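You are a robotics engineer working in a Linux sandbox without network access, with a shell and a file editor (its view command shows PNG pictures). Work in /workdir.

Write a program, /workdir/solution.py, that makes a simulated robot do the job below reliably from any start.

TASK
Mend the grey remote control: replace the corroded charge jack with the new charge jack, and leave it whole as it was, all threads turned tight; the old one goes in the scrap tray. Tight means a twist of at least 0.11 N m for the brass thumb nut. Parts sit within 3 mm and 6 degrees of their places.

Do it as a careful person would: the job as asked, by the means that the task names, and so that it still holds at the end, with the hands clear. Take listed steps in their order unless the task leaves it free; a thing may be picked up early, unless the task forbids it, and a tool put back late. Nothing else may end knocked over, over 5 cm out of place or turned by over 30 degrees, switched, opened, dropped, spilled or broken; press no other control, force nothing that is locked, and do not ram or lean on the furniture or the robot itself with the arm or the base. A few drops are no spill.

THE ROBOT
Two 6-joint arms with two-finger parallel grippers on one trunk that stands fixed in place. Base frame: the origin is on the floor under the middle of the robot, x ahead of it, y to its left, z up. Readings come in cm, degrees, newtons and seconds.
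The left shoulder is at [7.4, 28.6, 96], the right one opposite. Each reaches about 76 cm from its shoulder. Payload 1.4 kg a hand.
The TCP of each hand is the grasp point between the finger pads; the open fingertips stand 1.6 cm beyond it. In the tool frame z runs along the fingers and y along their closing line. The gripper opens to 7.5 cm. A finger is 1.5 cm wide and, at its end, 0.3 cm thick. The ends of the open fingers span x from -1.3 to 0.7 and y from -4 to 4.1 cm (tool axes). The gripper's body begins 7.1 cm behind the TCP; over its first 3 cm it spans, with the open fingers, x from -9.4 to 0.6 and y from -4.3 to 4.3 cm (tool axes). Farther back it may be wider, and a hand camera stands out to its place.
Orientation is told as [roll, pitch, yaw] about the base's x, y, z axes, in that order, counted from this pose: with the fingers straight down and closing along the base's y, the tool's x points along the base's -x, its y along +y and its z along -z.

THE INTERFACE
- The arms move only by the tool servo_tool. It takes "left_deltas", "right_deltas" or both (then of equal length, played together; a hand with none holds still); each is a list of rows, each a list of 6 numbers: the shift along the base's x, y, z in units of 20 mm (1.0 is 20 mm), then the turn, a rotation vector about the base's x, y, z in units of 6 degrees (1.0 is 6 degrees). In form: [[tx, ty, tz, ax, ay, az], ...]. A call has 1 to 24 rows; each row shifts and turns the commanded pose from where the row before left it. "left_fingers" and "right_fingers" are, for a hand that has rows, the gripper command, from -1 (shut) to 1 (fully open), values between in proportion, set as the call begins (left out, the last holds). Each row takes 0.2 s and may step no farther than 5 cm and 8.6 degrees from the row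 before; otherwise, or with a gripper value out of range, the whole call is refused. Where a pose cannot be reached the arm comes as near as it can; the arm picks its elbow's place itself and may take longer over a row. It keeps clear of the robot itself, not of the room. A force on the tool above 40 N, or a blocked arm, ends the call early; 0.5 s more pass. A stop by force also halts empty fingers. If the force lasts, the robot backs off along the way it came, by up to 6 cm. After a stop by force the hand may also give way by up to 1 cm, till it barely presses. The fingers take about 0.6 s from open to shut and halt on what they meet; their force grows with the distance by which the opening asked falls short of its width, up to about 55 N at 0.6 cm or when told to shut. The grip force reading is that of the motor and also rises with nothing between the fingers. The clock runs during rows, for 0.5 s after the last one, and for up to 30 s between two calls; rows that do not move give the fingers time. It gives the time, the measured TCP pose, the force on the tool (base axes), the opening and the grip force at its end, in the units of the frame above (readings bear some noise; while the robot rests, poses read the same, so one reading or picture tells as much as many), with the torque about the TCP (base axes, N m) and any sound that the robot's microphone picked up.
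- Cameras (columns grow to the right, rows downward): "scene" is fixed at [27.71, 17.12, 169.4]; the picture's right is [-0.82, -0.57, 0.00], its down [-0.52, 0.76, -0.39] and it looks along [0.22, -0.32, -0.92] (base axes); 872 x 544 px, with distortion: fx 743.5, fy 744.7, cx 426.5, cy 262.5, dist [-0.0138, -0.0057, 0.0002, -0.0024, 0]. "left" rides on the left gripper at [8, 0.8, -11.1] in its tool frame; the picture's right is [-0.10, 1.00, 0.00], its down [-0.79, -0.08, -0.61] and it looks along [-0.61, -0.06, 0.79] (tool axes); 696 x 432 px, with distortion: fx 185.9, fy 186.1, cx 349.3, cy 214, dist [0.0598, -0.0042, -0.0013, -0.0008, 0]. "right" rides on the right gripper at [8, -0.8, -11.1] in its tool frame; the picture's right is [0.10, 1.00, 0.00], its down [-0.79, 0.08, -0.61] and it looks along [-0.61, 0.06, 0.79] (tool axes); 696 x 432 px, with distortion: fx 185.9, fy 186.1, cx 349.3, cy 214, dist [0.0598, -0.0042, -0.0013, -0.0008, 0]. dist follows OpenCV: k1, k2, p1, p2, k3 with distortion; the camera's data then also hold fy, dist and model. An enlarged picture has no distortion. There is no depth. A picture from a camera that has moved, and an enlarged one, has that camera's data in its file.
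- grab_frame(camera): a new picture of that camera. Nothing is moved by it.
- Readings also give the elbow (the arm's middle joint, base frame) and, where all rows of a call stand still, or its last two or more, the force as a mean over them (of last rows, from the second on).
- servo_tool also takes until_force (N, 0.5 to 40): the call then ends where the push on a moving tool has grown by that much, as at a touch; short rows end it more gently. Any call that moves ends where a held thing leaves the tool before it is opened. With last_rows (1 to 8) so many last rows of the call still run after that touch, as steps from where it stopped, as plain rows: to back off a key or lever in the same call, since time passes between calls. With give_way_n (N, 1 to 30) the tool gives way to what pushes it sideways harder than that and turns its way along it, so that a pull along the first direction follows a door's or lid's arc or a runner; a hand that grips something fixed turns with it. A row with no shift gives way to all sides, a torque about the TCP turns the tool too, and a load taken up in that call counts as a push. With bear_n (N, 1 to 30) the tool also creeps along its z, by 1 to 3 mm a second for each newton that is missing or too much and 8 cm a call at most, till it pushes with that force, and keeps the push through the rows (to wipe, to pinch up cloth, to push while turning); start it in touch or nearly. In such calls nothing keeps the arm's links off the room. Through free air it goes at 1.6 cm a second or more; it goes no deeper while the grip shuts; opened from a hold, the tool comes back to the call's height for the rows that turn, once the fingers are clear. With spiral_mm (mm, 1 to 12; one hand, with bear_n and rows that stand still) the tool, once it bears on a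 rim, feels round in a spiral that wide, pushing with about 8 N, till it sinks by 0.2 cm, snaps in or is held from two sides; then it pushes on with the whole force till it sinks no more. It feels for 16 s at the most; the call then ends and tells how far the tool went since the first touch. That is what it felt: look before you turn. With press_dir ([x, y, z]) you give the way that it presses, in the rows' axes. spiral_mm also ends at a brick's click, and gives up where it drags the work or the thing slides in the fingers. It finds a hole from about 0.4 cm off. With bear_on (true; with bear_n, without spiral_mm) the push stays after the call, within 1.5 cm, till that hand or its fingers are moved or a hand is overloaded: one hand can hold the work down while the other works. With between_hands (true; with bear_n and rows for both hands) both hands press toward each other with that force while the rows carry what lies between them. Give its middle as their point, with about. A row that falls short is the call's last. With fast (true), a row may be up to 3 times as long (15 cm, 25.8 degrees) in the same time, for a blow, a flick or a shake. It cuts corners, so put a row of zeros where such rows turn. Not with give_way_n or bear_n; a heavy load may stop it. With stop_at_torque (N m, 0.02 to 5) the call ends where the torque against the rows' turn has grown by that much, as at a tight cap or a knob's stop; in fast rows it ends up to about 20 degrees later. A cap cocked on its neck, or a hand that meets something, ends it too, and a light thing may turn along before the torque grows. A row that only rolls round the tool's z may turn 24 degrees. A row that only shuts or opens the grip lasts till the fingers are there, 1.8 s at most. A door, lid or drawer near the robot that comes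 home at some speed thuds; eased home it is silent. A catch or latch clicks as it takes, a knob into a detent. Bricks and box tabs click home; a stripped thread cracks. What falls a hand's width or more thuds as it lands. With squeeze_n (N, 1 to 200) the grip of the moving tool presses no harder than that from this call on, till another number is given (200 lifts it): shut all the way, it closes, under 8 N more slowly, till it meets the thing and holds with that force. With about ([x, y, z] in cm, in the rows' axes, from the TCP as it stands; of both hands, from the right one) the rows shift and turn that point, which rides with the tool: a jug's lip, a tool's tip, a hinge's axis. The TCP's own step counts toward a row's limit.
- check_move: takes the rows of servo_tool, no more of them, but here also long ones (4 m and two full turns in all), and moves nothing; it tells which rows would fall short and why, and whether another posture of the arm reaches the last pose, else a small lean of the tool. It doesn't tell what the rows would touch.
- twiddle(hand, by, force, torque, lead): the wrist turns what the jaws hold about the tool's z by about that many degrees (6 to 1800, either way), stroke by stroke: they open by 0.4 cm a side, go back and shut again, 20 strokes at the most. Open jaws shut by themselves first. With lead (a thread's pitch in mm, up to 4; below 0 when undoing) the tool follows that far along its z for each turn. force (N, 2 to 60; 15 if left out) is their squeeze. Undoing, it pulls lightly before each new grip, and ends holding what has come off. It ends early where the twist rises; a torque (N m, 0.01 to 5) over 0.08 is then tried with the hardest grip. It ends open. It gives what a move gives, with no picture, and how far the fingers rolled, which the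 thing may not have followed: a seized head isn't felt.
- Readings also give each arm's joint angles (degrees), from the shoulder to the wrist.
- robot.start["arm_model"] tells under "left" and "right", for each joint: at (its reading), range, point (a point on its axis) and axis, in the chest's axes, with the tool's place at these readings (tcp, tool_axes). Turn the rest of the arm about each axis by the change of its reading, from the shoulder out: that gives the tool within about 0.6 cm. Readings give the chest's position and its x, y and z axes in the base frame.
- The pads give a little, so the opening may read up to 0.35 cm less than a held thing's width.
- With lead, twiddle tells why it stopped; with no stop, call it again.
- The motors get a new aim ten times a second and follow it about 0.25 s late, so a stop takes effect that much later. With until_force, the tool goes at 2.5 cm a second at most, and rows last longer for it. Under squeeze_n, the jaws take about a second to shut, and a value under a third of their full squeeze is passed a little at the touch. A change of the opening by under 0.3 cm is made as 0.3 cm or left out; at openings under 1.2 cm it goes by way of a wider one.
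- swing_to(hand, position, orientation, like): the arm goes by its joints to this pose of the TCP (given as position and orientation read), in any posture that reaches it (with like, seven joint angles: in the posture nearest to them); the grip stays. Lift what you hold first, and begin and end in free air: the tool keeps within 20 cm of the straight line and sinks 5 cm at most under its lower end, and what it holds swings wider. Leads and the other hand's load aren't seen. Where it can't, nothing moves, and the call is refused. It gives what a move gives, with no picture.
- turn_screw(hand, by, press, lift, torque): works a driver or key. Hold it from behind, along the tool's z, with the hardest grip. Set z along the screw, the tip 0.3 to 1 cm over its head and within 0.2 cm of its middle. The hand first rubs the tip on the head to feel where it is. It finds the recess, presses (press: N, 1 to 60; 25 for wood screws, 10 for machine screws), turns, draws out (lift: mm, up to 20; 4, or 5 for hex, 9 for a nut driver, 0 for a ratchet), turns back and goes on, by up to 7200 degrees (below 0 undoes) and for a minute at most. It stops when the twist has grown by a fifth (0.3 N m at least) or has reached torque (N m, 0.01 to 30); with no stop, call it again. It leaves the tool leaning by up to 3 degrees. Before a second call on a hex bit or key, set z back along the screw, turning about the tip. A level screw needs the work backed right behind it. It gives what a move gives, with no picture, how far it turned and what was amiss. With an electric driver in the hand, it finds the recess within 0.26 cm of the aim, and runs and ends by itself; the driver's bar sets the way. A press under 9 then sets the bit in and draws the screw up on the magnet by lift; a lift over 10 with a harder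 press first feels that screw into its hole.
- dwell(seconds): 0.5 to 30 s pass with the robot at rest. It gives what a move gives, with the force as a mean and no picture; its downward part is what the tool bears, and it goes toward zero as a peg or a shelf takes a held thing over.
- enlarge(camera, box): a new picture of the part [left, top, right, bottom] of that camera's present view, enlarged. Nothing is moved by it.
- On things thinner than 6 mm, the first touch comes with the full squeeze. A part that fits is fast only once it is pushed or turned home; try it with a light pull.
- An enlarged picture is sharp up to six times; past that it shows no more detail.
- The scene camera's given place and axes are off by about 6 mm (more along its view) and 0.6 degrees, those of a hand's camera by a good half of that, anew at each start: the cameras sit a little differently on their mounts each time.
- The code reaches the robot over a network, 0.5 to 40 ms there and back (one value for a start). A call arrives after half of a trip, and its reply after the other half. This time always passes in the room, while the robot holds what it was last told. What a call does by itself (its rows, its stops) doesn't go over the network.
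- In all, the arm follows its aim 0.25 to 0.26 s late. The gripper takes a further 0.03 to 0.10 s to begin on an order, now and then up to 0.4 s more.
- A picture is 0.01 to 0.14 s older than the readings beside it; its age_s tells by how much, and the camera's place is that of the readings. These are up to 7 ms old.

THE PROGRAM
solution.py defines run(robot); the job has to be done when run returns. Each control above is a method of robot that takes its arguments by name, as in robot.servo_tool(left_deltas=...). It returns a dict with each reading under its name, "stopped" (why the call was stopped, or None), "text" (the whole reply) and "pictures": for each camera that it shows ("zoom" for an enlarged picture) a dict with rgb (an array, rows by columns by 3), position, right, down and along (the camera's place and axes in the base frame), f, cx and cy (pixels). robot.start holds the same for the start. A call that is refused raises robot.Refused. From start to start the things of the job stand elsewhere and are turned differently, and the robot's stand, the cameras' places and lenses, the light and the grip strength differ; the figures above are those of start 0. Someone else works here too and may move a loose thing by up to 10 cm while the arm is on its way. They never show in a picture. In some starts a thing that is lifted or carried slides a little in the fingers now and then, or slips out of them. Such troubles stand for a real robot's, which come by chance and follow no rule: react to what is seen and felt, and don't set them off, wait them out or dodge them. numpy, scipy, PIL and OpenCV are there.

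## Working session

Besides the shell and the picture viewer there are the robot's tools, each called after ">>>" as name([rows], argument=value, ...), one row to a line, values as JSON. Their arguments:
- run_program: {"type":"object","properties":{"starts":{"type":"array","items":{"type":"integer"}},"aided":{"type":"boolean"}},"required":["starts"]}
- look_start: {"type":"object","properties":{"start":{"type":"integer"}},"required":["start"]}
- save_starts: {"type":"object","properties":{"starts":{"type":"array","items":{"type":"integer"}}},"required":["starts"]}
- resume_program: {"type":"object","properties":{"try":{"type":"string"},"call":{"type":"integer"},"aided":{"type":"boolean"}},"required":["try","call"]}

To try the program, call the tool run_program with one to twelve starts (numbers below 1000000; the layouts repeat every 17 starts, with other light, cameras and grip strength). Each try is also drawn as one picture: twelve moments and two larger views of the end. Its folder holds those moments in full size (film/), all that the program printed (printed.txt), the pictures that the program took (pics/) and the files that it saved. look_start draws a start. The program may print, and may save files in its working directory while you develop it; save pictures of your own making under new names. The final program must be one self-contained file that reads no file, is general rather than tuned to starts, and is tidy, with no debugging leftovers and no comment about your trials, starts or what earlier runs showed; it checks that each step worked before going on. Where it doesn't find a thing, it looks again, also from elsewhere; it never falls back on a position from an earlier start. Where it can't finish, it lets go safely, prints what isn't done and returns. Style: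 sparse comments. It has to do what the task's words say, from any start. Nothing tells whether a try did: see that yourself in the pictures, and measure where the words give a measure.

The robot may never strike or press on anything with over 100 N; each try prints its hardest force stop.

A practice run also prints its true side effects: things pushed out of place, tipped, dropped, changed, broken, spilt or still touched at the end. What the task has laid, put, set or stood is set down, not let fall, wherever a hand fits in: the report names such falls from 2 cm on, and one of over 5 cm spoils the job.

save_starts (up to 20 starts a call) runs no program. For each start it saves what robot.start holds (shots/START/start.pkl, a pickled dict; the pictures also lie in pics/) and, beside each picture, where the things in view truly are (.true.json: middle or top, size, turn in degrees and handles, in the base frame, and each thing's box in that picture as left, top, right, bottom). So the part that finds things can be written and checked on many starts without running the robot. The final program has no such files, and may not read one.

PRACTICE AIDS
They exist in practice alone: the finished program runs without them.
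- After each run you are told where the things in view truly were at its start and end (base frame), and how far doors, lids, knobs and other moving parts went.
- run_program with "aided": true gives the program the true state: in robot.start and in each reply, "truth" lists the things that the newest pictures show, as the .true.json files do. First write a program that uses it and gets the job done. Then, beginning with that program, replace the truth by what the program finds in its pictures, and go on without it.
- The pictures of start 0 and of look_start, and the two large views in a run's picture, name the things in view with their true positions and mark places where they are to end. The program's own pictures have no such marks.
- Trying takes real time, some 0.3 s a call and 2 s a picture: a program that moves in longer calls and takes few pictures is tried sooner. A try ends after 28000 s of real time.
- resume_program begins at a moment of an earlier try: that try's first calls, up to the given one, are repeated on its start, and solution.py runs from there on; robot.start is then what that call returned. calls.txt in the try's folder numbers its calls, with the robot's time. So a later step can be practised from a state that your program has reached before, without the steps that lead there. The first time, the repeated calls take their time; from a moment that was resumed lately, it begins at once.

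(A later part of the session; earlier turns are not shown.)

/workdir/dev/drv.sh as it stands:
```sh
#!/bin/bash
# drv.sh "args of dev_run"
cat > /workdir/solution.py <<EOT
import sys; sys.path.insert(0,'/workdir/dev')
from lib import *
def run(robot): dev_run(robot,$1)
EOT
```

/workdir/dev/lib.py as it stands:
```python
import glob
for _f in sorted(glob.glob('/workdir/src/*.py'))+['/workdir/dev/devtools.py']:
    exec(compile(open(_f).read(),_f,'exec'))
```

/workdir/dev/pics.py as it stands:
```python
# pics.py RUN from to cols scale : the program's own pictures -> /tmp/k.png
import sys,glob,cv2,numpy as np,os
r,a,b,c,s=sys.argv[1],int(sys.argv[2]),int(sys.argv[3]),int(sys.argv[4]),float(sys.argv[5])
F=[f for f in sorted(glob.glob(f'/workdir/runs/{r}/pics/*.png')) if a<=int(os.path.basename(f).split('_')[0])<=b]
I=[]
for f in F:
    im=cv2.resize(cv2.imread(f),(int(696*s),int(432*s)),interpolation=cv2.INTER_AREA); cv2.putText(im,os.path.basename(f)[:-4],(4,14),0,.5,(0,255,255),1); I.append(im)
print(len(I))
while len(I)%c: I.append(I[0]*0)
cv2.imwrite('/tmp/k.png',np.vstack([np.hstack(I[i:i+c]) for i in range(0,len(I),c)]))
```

>>> run_program(starts=[412,413,414,415,416,5017,6029,7041,8053,9065,10077,11089])

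```text
start 412: the program ran to its end; ended at 887 s after 573 calls; force stops 0; side effects: none; picture: runs/068_start412/film.png
truly, at the start (base frame, cm): yellow battery pack middle [46.9, -7.0, 81.5], turned -90.0 degrees; red pack clamp middle [46.9, -13.3, 82.4], turned -90.0 degrees; new charge jack middle [43.5, 2.3, 75.9], turned 14.0 degrees; brass thumb nut middle [46.9, -15.4, 83.2], turned -90.0 degrees; scrap tray top [51.8, 10.2, 75.6], turned 36.0 degrees; scrap tray middle [51.8, 10.2, 76.1], turned 36.0 degrees; grey remote control middle [52.9, -11.2, 79.4], turned -90.0 degrees; repair board middle [52.5, -13.2, 76.2], turned -90.0 degrees
truly, at the end (base frame, cm): yellow battery pack middle [46.8, -7.1, 81.5], turned -90.0 degrees; red pack clamp middle [46.7, -13.4, 82.4], turned -90.0 degrees; new charge jack middle [46.8, -3.2, 79.2], turned -90.0 degrees; brass thumb nut middle [46.8, -15.5, 83.2], turned 93.0 degrees; corroded charge jack middle [51.8, 9.9, 76.3], turned -90.0 degrees; scrap tray top [51.8, 10.3, 75.6], turned 36.0 degrees; grey remote control middle [52.8, -11.3, 79.4], turned -90.0 degrees; brown carton back bottom flap middle [59.8, 47.5, 75.1], turned to 0.0 degrees (shut 90.0, open 0.0); brown carton right bottom flap middle [60.2, 44.5, 74.4], turned to -0.0 degrees (shut 90.0, open 0.0); repair board middle [52.5, -13.1, 76.2], turned -90.0 degrees; scrap tray middle [51.8, 10.3, 76.1], turned 36.0 degrees; brown carton front bottom flap middle [59.8, 61.5, 74.2], turned to 0.0 degrees (shut 90.0, open 0.0); brown carton right wall middle [68.0, 44.5, 74.4], turned to 2.0 degrees (shut 90.0, open 0.0); brown carton back wall middle [68.0, 47.5, 75.1], turned to 178.0 degrees (shut 90.0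, open 0.0); brown carton left bottom flap middle [60.2, 64.5, 74.8], turned to 0.0 degrees (shut 90.0, open 0.0)
truly, parts that move: brown carton right bottom flap turns from 90 (shut) to 0 (open) degrees: -0 at the start, -0 to -0 on the way, -0 at the end; brown carton back bottom flap turns from 90 (shut) to 0 (open) degrees: 0 at the start, 0 to 0 on the way, 0 at the end; brown carton front bottom flap turns from 90 (shut) to 0 (open) degrees: 0 at the start, 0 to 0 on the way, 0 at the end; brown carton right wall turns from 90 (shut) to 0 (open) degrees: 2 at the start, 2 to 2 on the way, 2 at the end; brown carton back wall turns from 90 (shut) to 0 (open) degrees: 178 at the start, 178 to 178 on the way, 178 at the end; brown carton right top flap turns from 90 (shut) to 0 (open) degrees: -0 at the start, -0 to -0 on the way, -0 at the end; brown carton left bottom flap turns from 90 (shut) to 0 (open) degrees: 0 at the start, 0 to 0 on the way, 0 at the end
The new jack is in, the remote control is whole again, and the old jack is in the scrap tray.

start 413: the program ran to its end; ended at 973 s after 622 calls; force stops 1, the hardest at 40 N; side effects: none; picture: runs/068_start413/film.png
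truly, at the start (base frame, cm): yellow battery pack middle [46.9, -7.1, 81.5], turned -90.0 degrees; red pack clamp middle [46.9, -13.3, 82.4], turned -90.0 degrees; new charge jack middle [41.2, -3.4, 75.9], turned -146.0 degrees; brass thumb nut middle [46.9, -15.4, 83.2], turned -90.0 degrees; scrap tray top [54.9, 10.0, 75.6], turned -103.0 degrees; grey remote control middle [52.9, -11.2, 79.4], turned -90.0 degrees; repair board middle [52.5, -13.2, 76.2], turned -90.0 degrees; scrap tray middle [54.9, 10.0, 76.1], turned -103.0 degrees
truly, at the end (base frame, cm): yellow battery pack middle [46.8, -7.1, 81.5], turned -91.0 degrees; red pack clamp middle [46.7, -13.4, 82.4], turned -91.0 degrees; brass thumb nut middle [46.7, -15.4, 83.2], turned 87.0 degrees; corroded charge jack middle [54.9, 10.1, 76.3], turned -90.0 degrees; scrap tray top [54.9, 10.0, 75.6], turned -103.0 degrees; grey remote control middle [52.8, -11.3, 79.4], turned -91.0 degrees; repair board middle [52.4, -13.2, 76.2], turned -90.0 degrees; brown carton right bottom flap middle [60.3, 44.5, 74.4], turned to -0.0 degrees (shut 90.0, open 0.0); brown carton back bottom flap middle [59.9, 47.5, 75.1], turned to 0.0 degrees (shut 90.0, open 0.0); scrap tray middle [54.9, 10.0, 76.1], turned -103.0 degrees
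truly, parts that move: brown carton right bottom flap turns from 90 (shut) to 0 (open) degrees: -0 at the start, -0 to -0 on the way, -0 at the end; brown carton back bottom flap turns from 90 (shut) to 0 (open) degrees: 0 at the start, 0 to 0 on the way, 0 at the end; brown carton right wall turns from 90 (shut) to 0 (open) degrees: 2 at the start, 2 to 2 on the way, 2 at the end; brown carton back wall turns from 90 (shut) to 0 (open) degrees: 178 at the start, 178 to 178 on the way, 178 at the end; brown carton right top flap turns from 90 (shut) to 0 (open) degrees: -0 at the start, -0 to -0 on the way, -0 at the end
The new jack is in, the remote control is whole again, and the old jack is in the scrap tray.

start 414: the program ran to its end; ended at 864 s after 530 calls; force stops 1, the hardest at 40 N; side effects: none; picture: runs/068_start414/film.png
truly, at the start (base frame, cm): yellow battery pack middle [31.9, -2.0, 81.5], turned -90.0 degrees; red pack clamp middle [31.9, -8.3, 82.4], turned -90.0 degrees; new charge jack middle [38.9, 6.0, 75.9], turned -32.0 degrees; brass thumb nut middle [31.9, -10.4, 83.2], turned -90.0 degrees; scrap tray top [38.4, 15.1, 75.6], turned -80.0 degrees; grey remote control middle [37.9, -6.2, 79.4], turned -90.0 degrees; scrap tray middle [38.4, 15.1, 76.1], turned -80.0 degrees; repair board middle [37.5, -8.2, 76.2], turned -90.0 degrees; repair leaflet middle [70.0, -9.1, 87.3], turned -92.0 degrees
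truly, at the end (base frame, cm): yellow battery pack middle [31.7, -2.2, 81.5], turned -90.0 degrees; red pack clamp middle [31.7, -8.5, 82.4], turned -90.0 degrees; new charge jack middle [31.7, 1.8, 79.2], turned -90.0 degrees; brass thumb nut middle [31.7, -10.5, 83.2], turned 10.0 degrees; corroded charge jack middle [38.3, 14.7, 76.3], turned -90.0 degrees; scrap tray top [38.4, 15.1, 75.6], turned -81.0 degrees; brown carton right bottom flap middle [45.2, 49.5, 74.4], turned to -0.0 degrees (shut 90.0, open 0.0); brown carton back bottom flap middle [44.8, 52.5, 75.1], turned to 0.0 degrees (shut 90.0, open 0.0); scrap tray middle [38.4, 15.1, 76.1], turned -81.0 degrees; brown carton right wall middle [53.0, 49.5, 74.4], turned to 2.0 degrees (shut 90.0, open 0.0); brown carton back wall middle [53.0, 52.5, 75.1], turned to 178.0 degrees (shut 90.0, open 0.0); red tape gun middle [57.3, 30.9, 76.9], turned 2.0 degrees; grey remote control middle [37.7, -6.3, 79.4], turned -90.0 degrees; repair board middle [37.4, -8.2, 76.2], turned -90.0 degrees; brown carton right top flap middle [60.7, 49.5, 74.4], turned to -0.0 degrees (shut 90.0, open 0.0); orange t-shirt middle [55.8, -52.6, 77.7], its own corners (two of the hem, then the upper outer ends) [[57.8, -58.1, 74.3], [54.1, -52.7, 74.1], [57.5, -43.3, 74.1], [60.7, -50.5, 74.1]], the middle of its top edge [57.5, -48.7, 79.3], 17% lying open
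truly, parts that move: brown carton right bottom flap turns from 90 (shut) to 0 (open) degrees: -0 at the start, -0 to -0 on the way, -0 at the end; brown carton back bottom flap turns from 90 (shut) to 0 (open) degrees: 0 at the start, 0 to 0 on the way, 0 at the end; brown carton right wall turns from 90 (shut) to 0 (open) degrees: 2 at the start, 2 to 2 on the way, 2 at the end; brown carton back wall turns from 90 (shut) to 0 (open) degrees: 178 at the start, 178 to 178 on the way, 178 at the end; brown carton right top flap turns from 90 (shut) to 0 (open) degrees: -0 at the start, -0 to -0 on the way, -0 at the end; brown carton front bottom flap turns from 90 (shut) to 0 (open) degrees: 0 at the start, 0 to 0 on the way, 0 at the end
The new jack is in, the remote control is whole again, and the old jack is in the scrap tray.

start 415: the program ran to its end; ended at 1139 s after 1051 calls; force stops 0; side effects: mend case was pushed out of place; mend case was dropped, not set down; picture: runs/068_start415/film.png
truly, at the start (base frame, cm): yellow battery pack middle [41.9, -12.1, 81.5], turned -90.0 degrees; red pack clamp middle [41.9, -18.3, 82.4], turned -90.0 degrees; new charge jack middle [44.1, -1.1, 75.9], turned 178.0 degrees; brass thumb nut middle [41.9, -20.4, 83.2], turned -90.0 degrees; scrap tray top [52.0, 3.3, 75.6], turned -90.0 degrees; grey remote control middle [47.9, -16.2, 79.4], turned -90.0 degrees; repair board middle [47.5, -18.2, 76.2], turned -90.0 degrees; scrap tray middle [52.0, 3.3, 76.1], turned -90.0 degrees
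truly, at the end (base frame, cm): yellow battery pack middle [35.4, 3.7, 76.6], turned -90.0 degrees; red pack clamp middle [38.0, -37.3, 76.1], turned -90.0 degrees; new charge jack middle [44.1, -1.1, 75.9], turned 178.0 degrees; brass thumb nut middle [48.0, -38.3, 75.9], turned -11.0 degrees; corroded charge jack middle [37.4, -1.5, 79.3], turned 20.0 degrees; scrap tray top [52.0, 3.3, 75.6], turned -90.0 degrees; repair board middle [47.5, -18.2, 76.2], turned -90.0 degrees
truly, parts that move: brown carton right bottom flap turns from 90 (shut) to 0 (open) degrees: -0 at the start, -0 to -0 on the way, -0 at the end; brown carton back bottom flap turns from 90 (shut) to 0 (open) degrees: 0 at the start, 0 to 0 on the way, 0 at the end; brown carton front bottom flap turns from 90 (shut) to 0 (open) degrees: 0 at the start, 0 to 0 on the way, 0 at the end; brown carton left bottom flap turns from 90 (shut) to 0 (open) degrees: 0 at the start, 0 to 0 on the way, 0 at the end; brown carton right wall turns from 90 (shut) to 0 (open) degrees: 2 at the start, 2 to 2 on the way, 2 at the end; brown carton back wall turns from 90 (shut) to 0 (open) degrees: 178 at the start, 178 to 178 on the way, 178 at the end; brown carton right top flap turns from 90 (shut) to 0 (open) degrees: -0 at the start, -0 to -0 on the way, -0 at the end
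While trying to put the corroded jack in the scrap tray: the fingers missed the corroded jack
While trying to put the corroded jack in the scrap tray: the corroded jack was not found
While trying to put the corroded jack in the scrap tray: the corroded jack was not found
While trying to put the corroded jack in the scrap tray: the corroded jack was not found
While trying to put the corroded jack in the scrap tray: the corroded jack was not found
While trying to put the corroded jack in the scrap tray: the corroded jack has moved
While trying to put the corroded jack in the scrap tray: the fingers missed the corroded jack
While trying to put the corroded jack in the scrap tray: the fingers missed the corroded jack
Not done: put the corroded jack in the scrap tray; fit the new jack; put the battery pack back; put the pack clamp back; screw the thumb nut tight; take the hands away

start 416: the program ran to its end; ended at 990 s after 642 calls; force stops 0; side effects: none; picture: runs/068_start416/film.png
truly, at the start (base frame, cm): yellow battery pack middle [46.9, -7.0, 81.5], turned -90.0 degrees; red pack clamp middle [46.9, -13.3, 82.4], turned -90.0 degrees; new charge jack middle [50.5, 2.2, 75.9], turned 49.0 degrees; brass thumb nut middle [46.9, -15.4, 83.2], turned -90.0 degrees; scrap tray top [57.0, 8.3, 75.6], turned -90.0 degrees; grey remote control middle [52.9, -11.2, 79.4], turned -90.0 degrees; repair board middle [52.5, -13.2, 76.2], turned -90.0 degrees; scrap tray middle [57.0, 8.3, 76.1], turned -90.0 degrees
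truly, at the end (base frame, cm): yellow battery pack middle [46.9, -7.1, 81.5], turned -90.0 degrees; red pack clamp middle [46.7, -13.4, 82.4], turned -90.0 degrees; new charge jack middle [46.9, -3.1, 79.2], turned -90.0 degrees; brass thumb nut middle [46.8, -15.4, 83.2], turned 113.0 degrees; corroded charge jack middle [57.4, 7.5, 76.3], turned -90.0 degrees; scrap tray top [57.0, 8.3, 75.6], turned -90.0 degrees; brown carton back bottom flap middle [59.8, 47.5, 75.1], turned to 0.0 degrees (shut 90.0, open 0.0); brown carton right bottom flap middle [60.2, 44.5, 74.4], turned to -0.0 degrees (shut 90.0, open 0.0); grey remote control middle [52.9, -11.3, 79.4], turned -91.0 degrees; repair board middle [52.4, -13.2, 76.2], turned -90.0 degrees; brown carton front bottom flap middle [59.8, 61.5, 74.2], turned to 0.0 degrees (shut 90.0, open 0.0); brown carton right wall middle [68.0, 44.5, 74.4], turned to 2.0 degrees (shut 90.0, open 0.0)
truly, parts that move: brown carton right bottom flap turns from 90 (shut) to 0 (open) degrees: -0 at the start, -0 to -0 on the way, -0 at the end; brown carton back bottom flap turns from 90 (shut) to 0 (open) degrees: 0 at the start, 0 to 0 on the way, 0 at the end; brown carton front bottom flap turns from 90 (shut) to 0 (open) degrees: 0 at the start, 0 to 0 on the way, 0 at the end; brown carton right wall turns from 90 (shut) to 0 (open) degrees: 2 at the start, 2 to 2 on the way, 2 at the end; brown carton back wall turns from 90 (shut) to 0 (open) degrees: 178 at the start, 178 to 178 on the way, 178 at the end; brown carton left bottom flap turns from 90 (shut) to 0 (open) degrees: 0 at the start, 0 to 0 on the way, 0 at the end; brown carton back top flap turns from 90 (shut) to 0 (open) degrees: 0 at the start, 0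 to 0 on the way, 0 at the end
The new jack is in, the remote control is whole again, and the old jack is in the scrap tray.

start 5017: the program ran to its end; ended at 851 s after 519 calls; force stops 0; side effects: none; picture: runs/068_start5017/film.png
truly, at the start (base frame, cm): yellow battery pack middle [36.9, 2.9, 81.5], turned -90.0 degrees; red pack clamp middle [36.9, -3.3, 82.4], turned -90.0 degrees; new charge jack middle [31.3, -0.1, 75.9], turned 54.0 degrees; brass thumb nut middle [36.9, -5.4, 83.2], turned -90.0 degrees; scrap tray top [47.0, 18.3, 75.6], turned -90.0 degrees; grey remote control middle [42.9, -1.2, 79.4], turned -90.0 degrees; scrap tray middle [47.0, 18.3, 76.1], turned -90.0 degrees; repair board middle [42.5, -3.2, 76.2], turned -90.0 degrees; orange t-shirt middle [60.7, -47.6, 77.7], its own corners (two of the hem, then the upper outer ends) [[62.7, -53.1, 74.3], [59.0, -47.7, 74.1], [62.5, -38.4, 74.1], [65.7, -45.5, 74.1]], the middle of its top edge [62.4, -43.7, 79.3], 17% lying open
truly, at the end (base frame, cm): yellow battery pack middle [36.9, 2.9, 81.5], turned -90.0 degrees; red pack clamp middle [36.8, -3.4, 82.4], turned -90.0 degrees; new charge jack middle [36.9, 6.8, 79.2], turned -91.0 degrees; brass thumb nut middle [36.8, -5.5, 83.2], turned -2.0 degrees; corroded charge jack middle [46.8, 17.6, 76.3], turned -90.0 degrees; scrap tray top [47.0, 18.3, 75.6], turned -90.0 degrees; scrap tray middle [47.0, 18.3, 76.1], turned -90.0 degrees; brown carton right bottom flap middle [50.3, 54.5, 74.4], turned to -0.0 degrees (shut 90.0, open 0.0); brown carton back bottom flap middle [49.9, 57.5, 75.1], turned to 0.0 degrees (shut 90.0, open 0.0); orange t-shirt middle [60.7, -47.6, 77.7],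 its own corners (two of the hem, then the upper outer ends) [[62.7, -53.1, 74.3], [59.0, -47.7, 74.1], [62.5, -38.4, 74.1], [65.7, -45.5, 74.1]], the middle of its top edge [62.4, -43.7, 79.3], 17% lying open; grey remote control middle [42.8, -1.3, 79.4], turned -91.0 degrees; red tape gun middle [62.4, 35.9, 76.9], turned 2.0 degrees; brown carton right wall middle [58.0, 54.5, 74.4], turned to 2.0 degrees (shut 90.0, open 0.0); repair board middle [42.4, -3.2, 76.2], turned -90.0 degrees; brown carton back wall middle [58.0, 57.5, 75.1], turned to 178.0 degrees (shut 90.0, open 0.0)
truly, parts that move: brown carton right bottom flap turns from 90 (shut) to 0 (open) degrees: -0 at the start, -0 to -0 on the way, -0 at the end; brown carton back bottom flap turns from 90 (shut) to 0 (open) degrees: 0 at the start, 0 to 0 on the way, 0 at the end; brown carton right wall turns from 90 (shut) to 0 (open) degrees: 2 at the start, 2 to 2 on the way, 2 at the end; brown carton back wall turns from 90 (shut) to 0 (open) degrees: 178 at the start, 178 to 178 on the way, 178 at the end
The new jack is in, the remote control is whole again, and the old jack is in the scrap tray.

start 6029: the program ran to its end; ended at 907 s after 569 calls; force stops 0; side effects: none; picture: runs/068_start6029/film.png
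truly, at the start (base frame, cm): yellow battery pack middle [41.9, -7.0, 81.5], turned -90.0 degrees; red pack clamp middle [41.9, -13.3, 82.4], turned -90.0 degrees; new charge jack middle [50.3, 1.2, 75.9], turned 93.0 degrees; brass thumb nut middle [41.9, -15.4, 83.2], turned -90.0 degrees; corroded charge jack middle [41.9, -3.1, 79.2], turned -90.0 degrees; scrap tray top [52.0, 8.3, 75.6], turned -90.0 degrees; grey remote control middle [47.9, -11.2, 79.4], turned -90.0 degrees; repair board middle [47.5, -13.2, 76.2], turned -90.0 degrees; scrap tray middle [52.0, 8.3, 76.1], turned -90.0 degrees
truly, at the end (base frame, cm): yellow battery pack middle [41.8, -7.2, 81.5], turned -90.0 degrees; red pack clamp middle [41.9, -13.5, 82.4], turned -90.0 degrees; new charge jack middle [41.8, -3.2, 79.2], turned -90.0 degrees; brass thumb nut middle [41.8, -15.5, 83.2], turned 96.0 degrees; corroded charge jack middle [52.6, 7.6, 76.3], turned -93.0 degrees; scrap tray top [52.0, 8.3, 75.6], turned -90.0 degrees; brown carton right bottom flap middle [55.2, 44.5, 74.4], turned to -0.0 degrees (shut 90.0, open 0.0); brown carton back bottom flap middle [54.8, 47.5, 75.1], turned to 0.0 degrees (shut 90.0, open 0.0); grey remote control middle [47.8, -11.3, 79.4], turned -90.0 degrees; repair board middle [47.5, -13.2, 76.2], turned -90.0 degrees; brown carton right wall middle [63.0, 44.5, 74.4], turned to 2.0 degrees (shut 90.0, open 0.0); brown carton back wall middle [63.0, 47.5, 75.1], turned to 178.0 degrees (shut 90.0, open 0.0); scrap tray middle [52.0, 8.3, 76.1], turned -90.0 degrees; brown carton front bottom flap middle [54.8, 61.5, 74.2], turned to 0.0 degrees (shut 90.0, open 0.0); brown carton left bottom flap middle [55.2, 64.5, 74.8], turned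 to 0.0 degrees (shut 90.0, open 0.0); red tape gun middle [67.3, 25.9, 76.9], turned 2.0 degrees
truly, parts that move: brown carton right bottom flap turns from 90 (shut) to 0 (open) degrees: -0 at the start, -0 to -0 on the way, -0 at the end; brown carton back bottom flap turns from 90 (shut) to 0 (open) degrees: 0 at the start, 0 to 0 on the way, 0 at the end; brown carton right wall turns from 90 (shut) to 0 (open) degrees: 2 at the start, 2 to 2 on the way, 2 at the end; brown carton back wall turns from 90 (shut) to 0 (open) degrees: 178 at the start, 178 to 178 on the way, 178 at the end; brown carton front bottom flap turns from 90 (shut) to 0 (open) degrees: 0 at the start, 0 to 0 on the way, 0 at the end; brown carton left bottom flap turns from 90 (shut) to 0 (open) degrees: 0 at the start, 0 to 0 on the way, 0 at the end; brown carton right top flap turns from 90 (shut) to 0 (open) degrees: -0 at the start, -0 to -0 on the way, -0 at the end
The new jack is in, the remote control is whole again, and the old jack is in the scrap tray.

start 7041: the program ran to its end; ended at 851 s after 535 calls; force stops 0; side effects: none; picture: runs/068_start7041/film.png
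truly, at the start (base frame, cm): yellow battery pack middle [46.9, 2.9, 81.5], turned -90.0 degrees; red pack clamp middle [46.9, -3.3, 82.4], turned -90.0 degrees; new charge jack middle [46.5, 12.6, 75.9], turned 34.0 degrees; brass thumb nut middle [46.9, -5.4, 83.2], turned -90.0 degrees; scrap tray top [52.0, 20.2, 75.6], turned -13.0 degrees; scrap tray middle [52.0, 20.2, 76.1], turned -13.0 degrees; grey remote control middle [52.9, -1.2, 79.4], turned -90.0 degrees; repair board middle [52.5, -3.2, 76.2], turned -90.0 degrees
truly, at the end (base frame, cm): yellow battery pack middle [46.9, 2.9, 81.5], turned -90.0 degrees; red pack clamp middle [46.9, -3.4, 82.4], turned -90.0 degrees; new charge jack middle [46.9, 6.8, 79.2], turned -90.0 degrees; brass thumb nut middle [46.8, -5.5, 83.2], turned -45.0 degrees; corroded charge jack middle [52.0, 20.3, 76.3], turned -89.0 degrees; scrap tray top [52.0, 20.2, 75.6], turned -13.0 degrees; scrap tray middle [52.0, 20.2, 76.1], turned -13.0 degrees; brown carton right bottom flap middle [60.3, 54.5, 74.4], turned to -0.0 degrees (shut 90.0, open 0.0); brown carton back bottom flap middle [59.9, 57.5, 75.1], turned to 0.0 degrees (shut 90.0, open 0.0)
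truly, parts that move: brown carton right bottom flap turns from 90 (shut) to 0 (open) degrees: -0 at the start, -0 to -0 on the way, -0 at the end; brown carton back bottom flap turns from 90 (shut) to 0 (open) degrees: 0 at the start, 0 to 0 on the way, 0 at the end; brown carton right wall turns from 90 (shut) to 0 (open) degrees: 2 at the start, 2 to 2 on the way, 2 at the end; brown carton back wall turns from 90 (shut) to 0 (open) degrees: 178 at the start, 178 to 178 on the way, 178 at the end; brown carton right top flap turns from 90 (shut) to 0 (open) degrees: -0 at the start, -0 to -0 on the way, -0 at the end
The new jack is in, the remote control is whole again, and the old jack is in the scrap tray.

start 8053: the program ran to its end; ended at 821 s after 515 calls; force stops 1, the hardest at 40 N; side effects: none; picture: runs/068_start8053/film.png
truly, at the start (base frame, cm): yellow battery pack middle [41.9, -2.0, 81.5], turned -90.0 degrees; red pack clamp middle [41.9, -8.3, 82.4], turned -90.0 degrees; new charge jack middle [48.7, 6.3, 75.9], turned 10.0 degrees; brass thumb nut middle [41.9, -10.4, 83.2], turned -90.0 degrees; corroded charge jack middle [41.9, 1.9, 79.2], turned -90.0 degrees; scrap tray top [37.0, 13.0, 75.6], turned -29.0 degrees; scrap tray middle [37.0, 13.0, 76.1], turned -29.0 degrees; grey remote control middle [47.9, -6.2, 79.4], turned -90.0 degrees; repair board middle [47.5, -8.2, 76.2], turned -90.0 degrees
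truly, at the end (base frame, cm): yellow battery pack middle [41.8, -2.2, 81.5], turned -90.0 degrees; red pack clamp middle [41.8, -8.4, 82.4], turned -90.0 degrees; new charge jack middle [41.8, 1.8, 79.2], turned -90.0 degrees; brass thumb nut middle [41.8, -10.5, 83.2], turned -31.0 degrees; corroded charge jack middle [36.6, 12.7, 76.3], turned -90.0 degrees; scrap tray top [37.0, 13.0, 75.6], turned -29.0 degrees; scrap tray middle [37.0, 13.0, 76.1], turned -29.0 degrees; brown carton right bottom flap middle [55.2, 49.5, 74.4], turned to -0.0 degrees (shut 90.0, open 0.0); brown carton back bottom flap middle [54.8, 52.5, 75.1], turned to 0.0 degrees (shut 90.0, open 0.0); grey remote control middle [47.8, -6.3, 79.4], turned -90.0 degrees; repair board middle [47.4, -8.2, 76.2], turned -90.0 degrees; brown carton right wall middle [63.0, 49.5, 74.4], turned to 2.0 degrees (shut 90.0, open 0.0); brown carton back wall middle [63.0, 52.5, 75.1], turned to 178.0 degrees (shut 90.0, open 0.0); orange t-shirt middle [65.8, -52.6, 77.7], its own corners (two of the hem, then the upper outer ends) [[67.8, -58.1, 74.3], [64.1, -52.7, 74.1], [67.5, -43.3, 74.1], [70.7, -50.5, 74.1]], the middle of its top edge [67.5, -48.7, 79.3], 17% lying open; brown carton front bottom flap middle [54.8, 66.5, 74.2], turned to 0.0 degrees (shut 90.0, open 0.0); red tape gun middle [67.3, 30.9, 76.9], turned 2.0 degrees
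truly, parts that move: brown carton right bottom flap turns from 90 (shut) to 0 (open) degrees: -0 at the start, -0 to -0 on the way, -0 at the end; brown carton back bottom flap turns from 90 (shut) to 0 (open) degrees: 0 at the start, 0 to 0 on the way, 0 at the end; brown carton right wall turns from 90 (shut) to 0 (open) degrees: 2 at the start, 2 to 2 on the way, 2 at the end; brown carton back wall turns from 90 (shut) to 0 (open) degrees: 178 at the start, 178 to 178 on the way, 178 at the end; brown carton front bottom flap turns from 90 (shut) to 0 (open) degrees: 0 at the start, 0 to 0 on the way, 0 at the end; brown carton right top flap turns from 90 (shut) to 0 (open) degrees: -0 at the start, -0 to -0 on the way, -0 at the end
The new jack is in, the remote control is whole again, and the old jack is in the scrap tray.

start 9065: the program ran to its end; ended at 818 s after 513 calls; force stops 0; side effects: none; picture: runs/068_start9065/film.png
truly, at the start (base frame, cm): yellow battery pack middle [46.9, -7.0, 81.5], turned -90.0 degrees; red pack clamp middle [46.9, -13.3, 82.4], turned -90.0 degrees; new charge jack middle [43.5, 2.3, 75.9], turned 14.0 degrees; brass thumb nut middle [46.9, -15.4, 83.2], turned -90.0 degrees; scrap tray top [51.8, 10.2, 75.6], turned 36.0 degrees; scrap tray middle [51.8, 10.2, 76.1], turned 36.0 degrees; grey remote control middle [52.9, -11.2, 79.4], turned -90.0 degrees; repair board middle [52.5, -13.2, 76.2], turned -90.0 degrees
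truly, at the end (base frame, cm): yellow battery pack middle [46.8, -7.0, 81.5], turned -90.0 degrees; red pack clamp middle [46.8, -13.3, 82.4], turned -90.0 degrees; new charge jack middle [46.8, -3.1, 79.2], turned -89.0 degrees; brass thumb nut middle [46.8, -15.4, 83.2], turned 97.0 degrees; corroded charge jack middle [52.0, 9.8, 76.3], turned -89.0 degrees; scrap tray top [51.8, 10.2, 75.6], turned 36.0 degrees; grey remote control middle [52.8, -11.2, 79.4], turned -90.0 degrees; brown carton back bottom flap middle [59.8, 47.5, 75.1], turned to 0.0 degrees (shut 90.0, open 0.0); brown carton right bottom flap middle [60.2, 44.5, 74.4], turned to -0.0 degrees (shut 90.0, open 0.0); repair board middle [52.5, -13.1, 76.2], turned -90.0 degrees; scrap tray middle [51.8, 10.2, 76.1], turned 36.0 degrees; brown carton front bottom flap middle [59.8, 61.5, 74.2], turned to 0.0 degrees (shut 90.0, open 0.0); brown carton right wall middle [68.0, 44.5, 74.4], turned to 2.0 degrees (shut 90.0, open 0.0); brown carton back wall middle [68.0, 47.5, 75.1], turned to 178.0 degrees (shut 90.0, open 0.0); brown carton left bottom flap middle [60.2, 64.5, 74.8], turned to 0.0 degrees (shut 90.0, open 0.0)
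truly, parts that move: brown carton right bottom flap turns from 90 (shut) to 0 (open) degrees: -0 at the start, -0 to -0 on the way, -0 at the end; brown carton back bottom flap turns from 90 (shut) to 0 (open) degrees: 0 at the start, 0 to 0 on the way, 0 at the end; brown carton front bottom flap turns from 90 (shut) to 0 (open) degrees: 0 at the start, 0 to 0 on the way, 0 at the end; brown carton right wall turns from 90 (shut) to 0 (open) degrees: 2 at the start, 2 to 2 on the way, 2 at the end; brown carton back wall turns from 90 (shut) to 0 (open) degrees: 178 at the start, 178 to 178 on the way, 178 at the end; brown carton right top flap turns from 90 (shut) to 0 (open) degrees: -0 at the start, -0 to -0 on the way, -0 at the end; brown carton left bottom flap turns from 90 (shut) to 0 (open) degrees: 0 at the start, 0 to 0 on the way, 0 at the end
The new jack is in, the remote control is whole again, and the old jack is in the scrap tray.

start 10077: the program ran to its end; ended at 879 s after 558 calls; force stops 0; side effects: none; picture: runs/068_start10077/film.png
truly, at the start (base frame, cm): yellow battery pack middle [36.9, -7.0, 81.5], turned -90.0 degrees; red pack clamp middle [36.9, -13.3, 82.4], turned -90.0 degrees; new charge jack middle [38.8, 5.7, 75.9], turned 141.0 degrees; brass thumb nut middle [36.9, -15.4, 83.2], turned -90.0 degrees; scrap tray top [47.0, 8.3, 75.6], turned -90.0 degrees; grey remote control middle [42.9, -11.2, 79.4], turned -90.0 degrees; repair board middle [42.5, -13.2, 76.2], turned -90.0 degrees; scrap tray middle [47.0, 8.3, 76.1], turned -90.0 degrees
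truly, at the end (base frame, cm): yellow battery pack middle [36.7, -7.2, 81.5], turned -90.0 degrees; red pack clamp middle [36.7, -13.5, 82.4], turned -90.0 degrees; new charge jack middle [36.7, -3.2, 79.2], turned -90.0 degrees; brass thumb nut middle [36.7, -15.5, 83.2], turned -38.0 degrees; corroded charge jack middle [46.8, 7.7, 76.3], turned -90.0 degrees; scrap tray top [46.9, 8.3, 75.6], turned -90.0 degrees; grey remote control middle [42.7, -11.3, 79.4], turned -90.0 degrees; repair board middle [42.4, -13.2, 76.2], turned -90.0 degrees; brown carton right bottom flap middle [50.2, 44.5, 74.4], turned to -0.0 degrees (shut 90.0, open 0.0); brown carton back bottom flap middle [49.8, 47.5, 75.1], turned to 0.0 degrees (shut 90.0, open 0.0); brown carton right wall middle [58.0, 44.5, 74.4], turned to 2.0 degrees (shut 90.0, open 0.0); brown carton back wall middle [58.0, 47.5, 75.1], turned to 178.0 degrees (shut 90.0, open 0.0); brown carton front bottom flap middle [49.8, 61.5, 74.2], turned to 0.0 degrees (shut 90.0, open 0.0); scrap tray middle [46.9, 8.3, 76.1], turned -90.0 degrees; brown carton left bottom flap middle [50.2, 64.5, 74.8], turned to 0.0 degrees (shut 90.0, open 0.0); orange t-shirt middle [60.8, -57.6, 77.7], its own corners (two of the hem, then the upper outer ends) [[62.8, -63.1, 74.3], [59.1, -57.7, 74.1], [62.5, -48.3, 74.1], [65.7, -55.5, 74.1]], the middle of its top edge [62.5, -53.7, 79.3], 17% lying open
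truly, parts that move: brown carton right bottom flap turns from 90 (shut) to 0 (open) degrees: -0 at the start, -0 to -0 on the way, -0 at the end; brown carton back bottom flap turns from 90 (shut) to 0 (open) degrees: 0 at the start, 0 to 0 on the way, 0 at the end; brown carton right wall turns from 90 (shut) to 0 (open) degrees: 2 at the start, 2 to 2 on the way, 2 at the end; brown carton back wall turns from 90 (shut) to 0 (open) degrees: 178 at the start, 178 to 178 on the way, 178 at the end; brown carton front bottom flap turns from 90 (shut) to 0 (open) degrees: 0 at the start, 0 to 0 on the way, 0 at the end; brown carton left bottom flap turns from 90 (shut) to 0 (open) degrees: 0 at the start, 0 to 0 on the way, 0 at the end; brown carton right top flap turns from 90 (shut) to 0 (open) degrees: -0 at the start, -0 to -0 on the way, -0 at the end
While trying to lift the battery pack out: the left arm stopped: stopped in row 19 (left hand): the held thing left the tool; the commanded pose is now the measured one
The new jack is in, the remote control is whole again, and the old jack is in the scrap tray.

start 11089: the program ran to its end; ended at 926 s after 597 calls; force stops 0; side effects: none; picture: runs/068_start11089/film.png
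truly, at the start (base frame, cm): yellow battery pack middle [46.9, -7.0, 81.5], turned -90.0 degrees; red pack clamp middle [46.9, -13.3, 82.4], turned -90.0 degrees; new charge jack middle [41.2, -3.4, 75.9], turned -146.0 degrees; brass thumb nut middle [46.9, -15.4, 83.2], turned -90.0 degrees; scrap tray top [54.9, 10.0, 75.6], turned -103.0 degrees; grey remote control middle [52.9, -11.2, 79.4], turned -90.0 degrees; scrap tray middle [54.9, 10.0, 76.1], turned -103.0 degrees; repair board middle [52.5, -13.2, 76.2], turned -90.0 degrees
truly, at the end (base frame, cm): yellow battery pack middle [46.8, -7.1, 81.5], turned -90.0 degrees; red pack clamp middle [46.7, -13.4, 82.4], turned -90.0 degrees; new charge jack middle [46.9, -3.1, 79.2], turned -90.0 degrees; brass thumb nut middle [46.8, -15.4, 83.2], turned 93.0 degrees; corroded charge jack middle [54.6, 10.2, 76.3], turned -90.0 degrees; scrap tray top [54.9, 10.1, 75.6], turned -103.0 degrees; grey remote control middle [52.8, -11.3, 79.4], turned -90.0 degrees; repair board middle [52.4, -13.1, 76.2], turned -90.0 degrees; brown carton right bottom flap middle [60.2, 44.5, 74.4], turned to -0.0 degrees (shut 90.0, open 0.0); brown carton back bottom flap middle [59.8, 47.5, 75.1], turned to 0.0 degrees (shut 90.0, open 0.0); scrap tray middle [54.9, 10.1, 76.1], turned -103.0 degrees
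truly, parts that move: brown carton right bottom flap turns from 90 (shut) to 0 (open) degrees: -0 at the start, -0 to -0 on the way, -0 at the end; brown carton back bottom flap turns from 90 (shut) to 0 (open) degrees: 0 at the start, 0 to 0 on the way, 0 at the end; brown carton right wall turns from 90 (shut) to 0 (open) degrees: 2 at the start, 2 to 2 on the way, 2 at the end; brown carton back wall turns from 90 (shut) to 0 (open) degrees: 178 at the start, 178 to 178 on the way, 178 at the end; brown carton right top flap turns from 90 (shut) to 0 (open) degrees: -0 at the start, -0 to -0 on the way, -0 at the end
While trying to fit the new jack: the new jack has moved
The new jack is in, the remote control is whole again, and the old jack is in the scrap tray.
```

View /workdir/runs/068_start415/film.png

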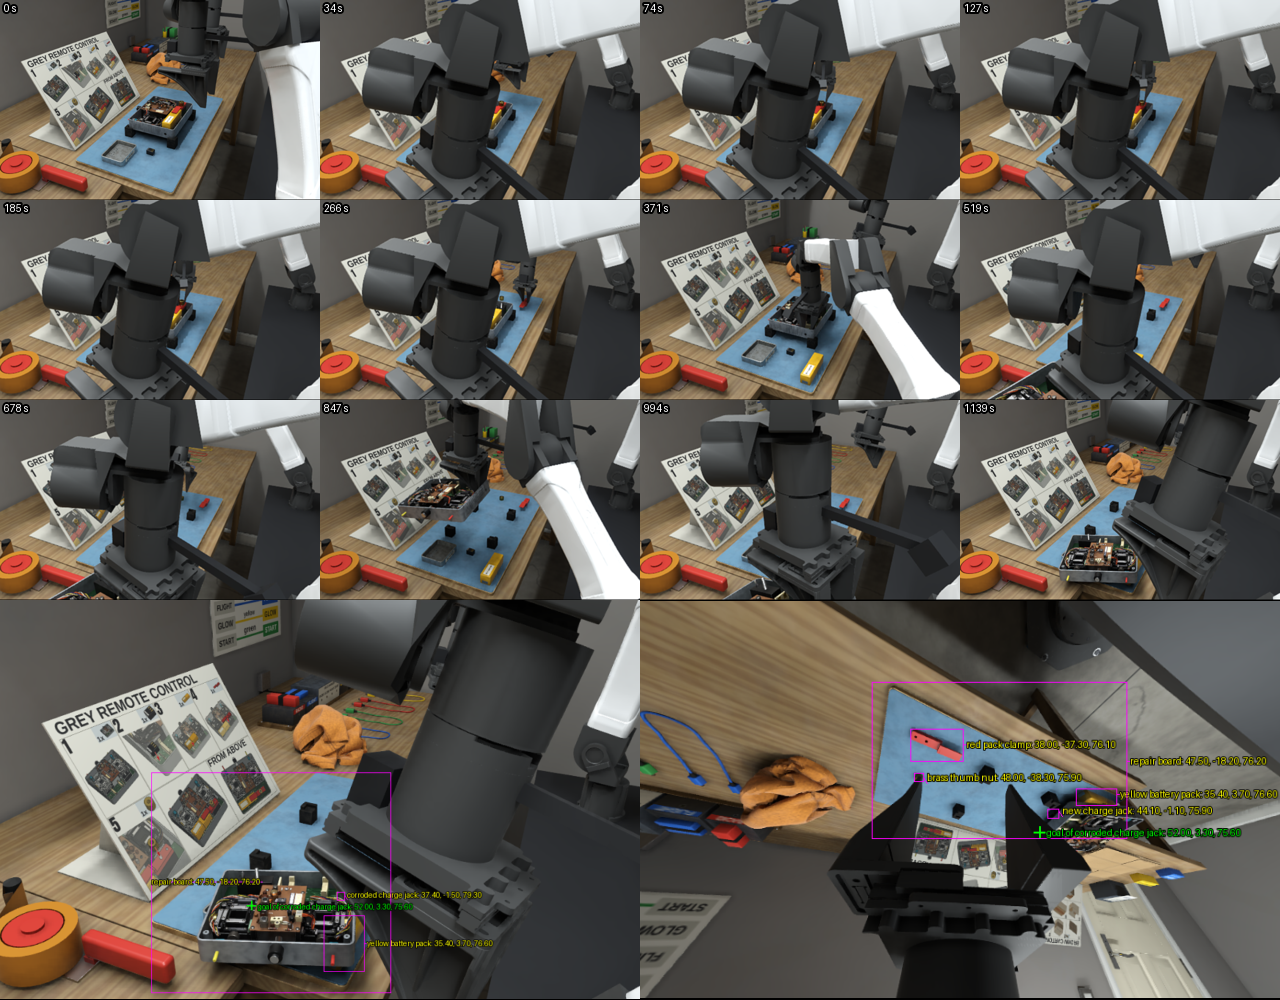

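```bash
cd /workdir && awk '$1>165 && $1<235' runs/068_start415/calls.txt | awk '{printf "%s:%s:%s ",$1,$2,substr($4,1,3)}'; python dev/pics.py 068_start415 185 250 5 0.42
```

```text
166:278.0:swi 167:283.3:ser 168:285.2:ser 169:285.3:enl 170:287.8:ser 171:287.8:enl 172:289.2:ser 173:289.2:enl 174:291.9:ser 175:292.0:enl 176:293.1:ser 177:293.8:swi 178:298.5:ser 179:298.5:enl 180:301.1:ser 181:301.1:enl 182:302.4:ser 183:302.4:enl 184:305.6:ser 185:307.9:ser 186:309.1:ser 187:310.5:ser 188:311.8:ser 189:313.1:ser 190:314.4:ser 191:315.7:ser 192:317.0:ser 193:319.1:ser 194:321.4:ser 195:323.5:ser 196:326.0:ser 197:326.0:enl 198:326.8:swi 199:330.7:ser 200:333.1:swi 201:338.5:ser 202:340.2:ser 203:340.2:enl 204:340.3:enl 205:340.4:enl 206:345.3:ser 207:346.0:ser 208:346.9:ser 209:349.8:ser 210:349.8:enl 211:350.8:dwe 212:350.8:enl 213:351.6:swi 214:357.1:ser 215:358.9:ser 216:358.9:enl 217:361.4:ser 218:361.4:enl 219:362.8:ser 220:364.1:ser 221:365.7:ser 222:365.7:enl 223:369.2:ser 224:369.2:enl 225:370.5:ser 226:371.8:ser 227:373.1:ser 228:373.1:enl 229:374.1:dwe 230:374.1:enl 231:374.2:enl 232:376.1:ser 233:377.4:ser 234:378.7:ser 15
```

View /tmp/k.png

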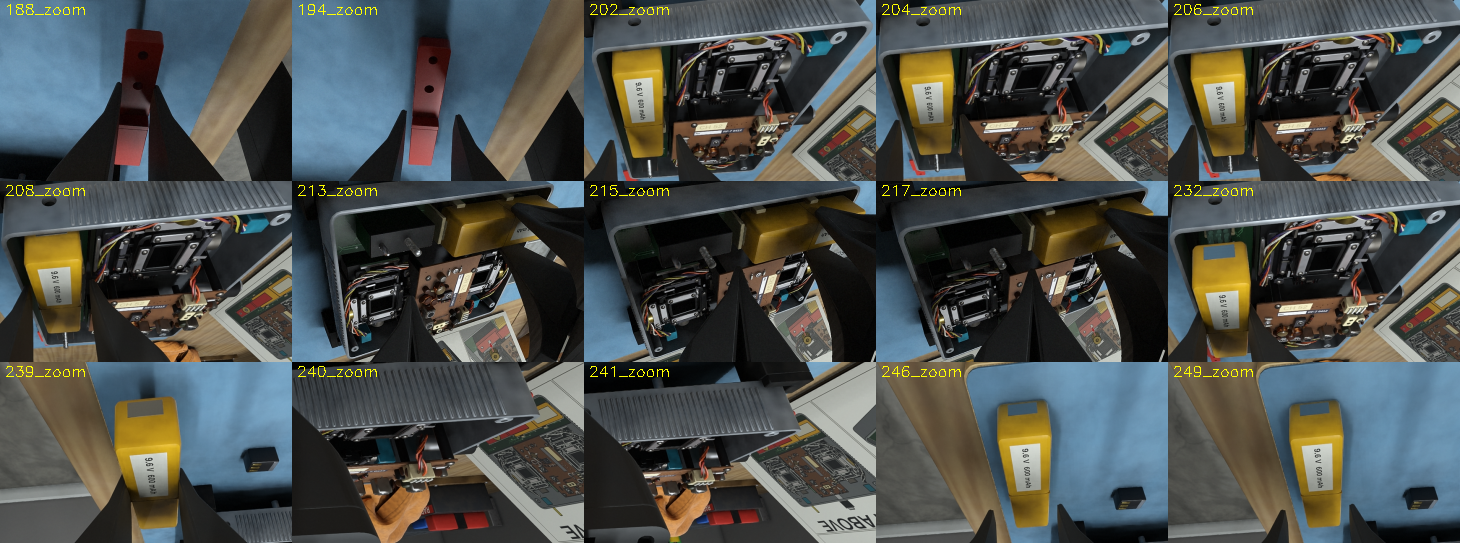

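```bash
cd /workdir && cat dev/devtools.py; dev/drv.sh "attempts=1,stop=4"; python dev/pics.py 068_start415 250 300 4 0.5
```

```text
# development-only helpers, exec'd after the src files
import pickle, time
np.set_printoptions(precision=2, suppress=True, linewidth=220)
class Counted:
    def __init__(s,robot,n=0): s.r=robot; s.n=n; s.start=robot.start; s.Refused=robot.Refused; s.truth={}; s.see(robot.start)
    def see(s,r):
        for t in r.get('truth') or []:
            if 'centre' in t: s.truth[t['name']]=t
    def __getattr__(s,k):
        f=getattr(s.r,k)
        def g(**kw):
            s.n+=1; r=f(**kw); s.see(r); return r
        return g
def LOG(arm,tag,*a):
    out=[]
    if tag=='DATA':
        T,J=arm.chain.forward(arm.q)
        pickle.dump(dict(n=getattr(arm.robot,'n',0),h=arm.name,a=a,q=arm.q,T=T,J=J,w=arm.width,sq=arm.squeeze,F=arm.force,M=arm.torque),DATAF); DATAF.flush(); return
    for i,v in enumerate(a):
        if isinstance(v,Shot): keep_shot(arm,v,tag); continue
        if i==0 and isinstance(v,np.ndarray) and v.shape==(6,): v=v/spread(1,1)
        if isinstance(v,np.ndarray) and v.shape==(4,4): v=np.r_[v[:3,3],Rotation.from_matrix(v[:3,:3]).as_euler('xyz',degrees=True)]
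        out.append('['+' '.join('%.2f'%x for x in v.ravel())+']' if isinstance(v,np.ndarray) else '%.2f'%v if isinstance(v,float) else str(v))
    print(getattr(arm.robot,'n',''),arm.name[0],tag,*out,file=LOGF,flush=True)
LOGF=open('log.txt','a'); DATAF=open('data.pkl','ab')
def save_state(robot,*arms,**extra):
    d=dict(arms={a.name:{k:(v.__dict__ if k in('chain','wide') else v) for k,v in a.__dict__.items() if k not in('robot','reply','load')} for a in arms},extra=extra)
    pickle.dump(d,open(f'state{robot.n}.pkl','wb')); print('state',robot.n)
def load_state(robot,path):
    d=pickle.load(open(path,'rb')); out=[]
    for n,s in d['arms'].items():
        a=Arm.__new__(Arm); a.__dict__.update(s); a.robot=robot; a.load=None
        for k,c in (('chain',Chain),('wide',Shot)): o=c.__new__(c); o.__dict__.update(s[k]); setattr(a,k,o)
        a.aim=None; a.chain.neutral=np.array([25,35,80,60,90,0])*DEG; out.append(a)
    r=robot.dwell(seconds=0.5)
    for a in out: a.note(r)
    return (*out,d['extra'])
KEPT=[]
def keep(arm,shot,tag=''):
    KEPT.append(dict(n=arm.robot.n,tag=tag,h=arm.name,pic=dict(rgb=shot.rgb.astype(np.uint8),f=shot.f,cx=shot.centre[0],cy=shot.centre[1],free=shot.clear>0),tool=arm.tool,mount=arm.mount,w=arm.width))
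    pickle.dump(KEPT,open('kept.pkl','wb'))
def snap(arm,pts,tag=''): keep(arm,arm.zoom(apply(inv(arm.tool),pts)),tag)
def brief(r): return ' | '.join(l for l in r['text'].split('\n') if not any(k in l for k in ('elbow','chest','joint angles','position','orientation')))
NAMES={'thumb nut':'brass thumb nut','pack clamp':'red pack clamp','battery pack':'yellow battery pack','corroded jack':'corroded charge jack','new jack':'new charge jack','scrap tray':'scrap tray'}
def TRUTH(arm,part):
    T=arm.robot.truth; t=T.get(NAMES[part.name]); r=T.get('grey remote control')
    if not t or not r: return ''
    W=flat(*r['centre'][:2],75.2,r['yaw']+90)@pose((-6,-4.17,0))
    P=inv(W)@flat(*t['centre'],t['yaw']+90)@pose(-part.box.mean(0))
    return 'T(%.2f %.2f %.2f y%.0f t%d)'%(*P[:3,3],yaw_of(P),t['tilt'])
def save_job(job,index):
    rb=job.robot; job.robot=None
    for a in job.arms: a.robot=None; a.reply=None
    pickle.dump((job,index),open(f'job{rb.n}.pkl','wb'))
    job.robot=rb
    for a in job.arms: a.robot=rb
def load_job(robot,path):
    job,index=pickle.load(open(path,'rb')); job.robot=robot; r=robot.dwell(seconds=0.5)
    for a in job.arms: a.robot=robot; a.note(r); a.__dict__.setdefault('more_lag',np.zeros((2,6)))
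    job.left.other,job.right.other=job.right,job.left; job.__dict__.setdefault('chosen',[])
    for p,n in zip(job.parts,make_parts()):
        lie=getattr(p,'lie',UPRIGHT); p.__dict__.update(dict(n.__dict__,pose=p.pose,lost_at=getattr(p,'lost_at',None))); p.lay(lie)
    return job,index
def dev_run(robot,resume=None,stop=99,attempts=4,skip=()):
    import traceback,os
    robot=Counted(robot,int(resume.split('job')[-1][:-4]) if resume else 0); t0=time.time()
    job,first=load_job(robot,'/workdir/runs/'+resume) if resume else (Repair(robot),0)
    out=[]
    try:
        for i,(title,step) in enumerate(job.steps()):
            if i<first or i>stop or i in skip: continue
            save_job(job,i); print('=====',i,title,robot.n,file=LOGF); out.append(f'{i}@{robot.n}')
            for k in range(attempts):
                try:
                    if k or (i==first and resume): job.recover()
                    step(); break
                except Trouble as e: out.append(f'[{robot.n} {e}]'); print('TROUBLE',e,file=LOGF); save_job(job,i)
            else: out.append('GAVE UP'); break
    except Exception: out.append(traceback.format_exc()[-900:])
    print(*out,'real %.0fs'%(time.time()-t0))

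def keep_shot(arm,s,tag):
    d=dict(jpg=cv2.imencode('.jpg',s.rgb.astype(np.uint8),[1,95,cv2.IMWRITE_JPEG_SAMPLING_FACTOR,cv2.IMWRITE_JPEG_SAMPLING_FACTOR_444])[1],clear=cv2.imencode('.png',s.clear)[1],f=s.f,centre=s.centre,tool=arm.tool,mount=arm.mount,w=arm.width,held=arm.held,tag=tag,n=arm.robot.n,h=arm.name,last=getattr(s,'last',None))
    pickle.dump(d,SHOTF); SHOTF.flush()
SHOTF=open('shots.pkl','ab')
_match=Shot.match
def _m(s,view,edges,*a,**k):
    r=_match(s,view,edges,*a,**k); s.last=dict(view=view,edges=edges.astype(np.float32) if len(edges)!=len(REMOTE_EDGES) else None,a=a,r=r,uv=s.visible(carried(view@r[0],edges))[1].astype(np.float32)); return r
Shot.match=_m
16
```

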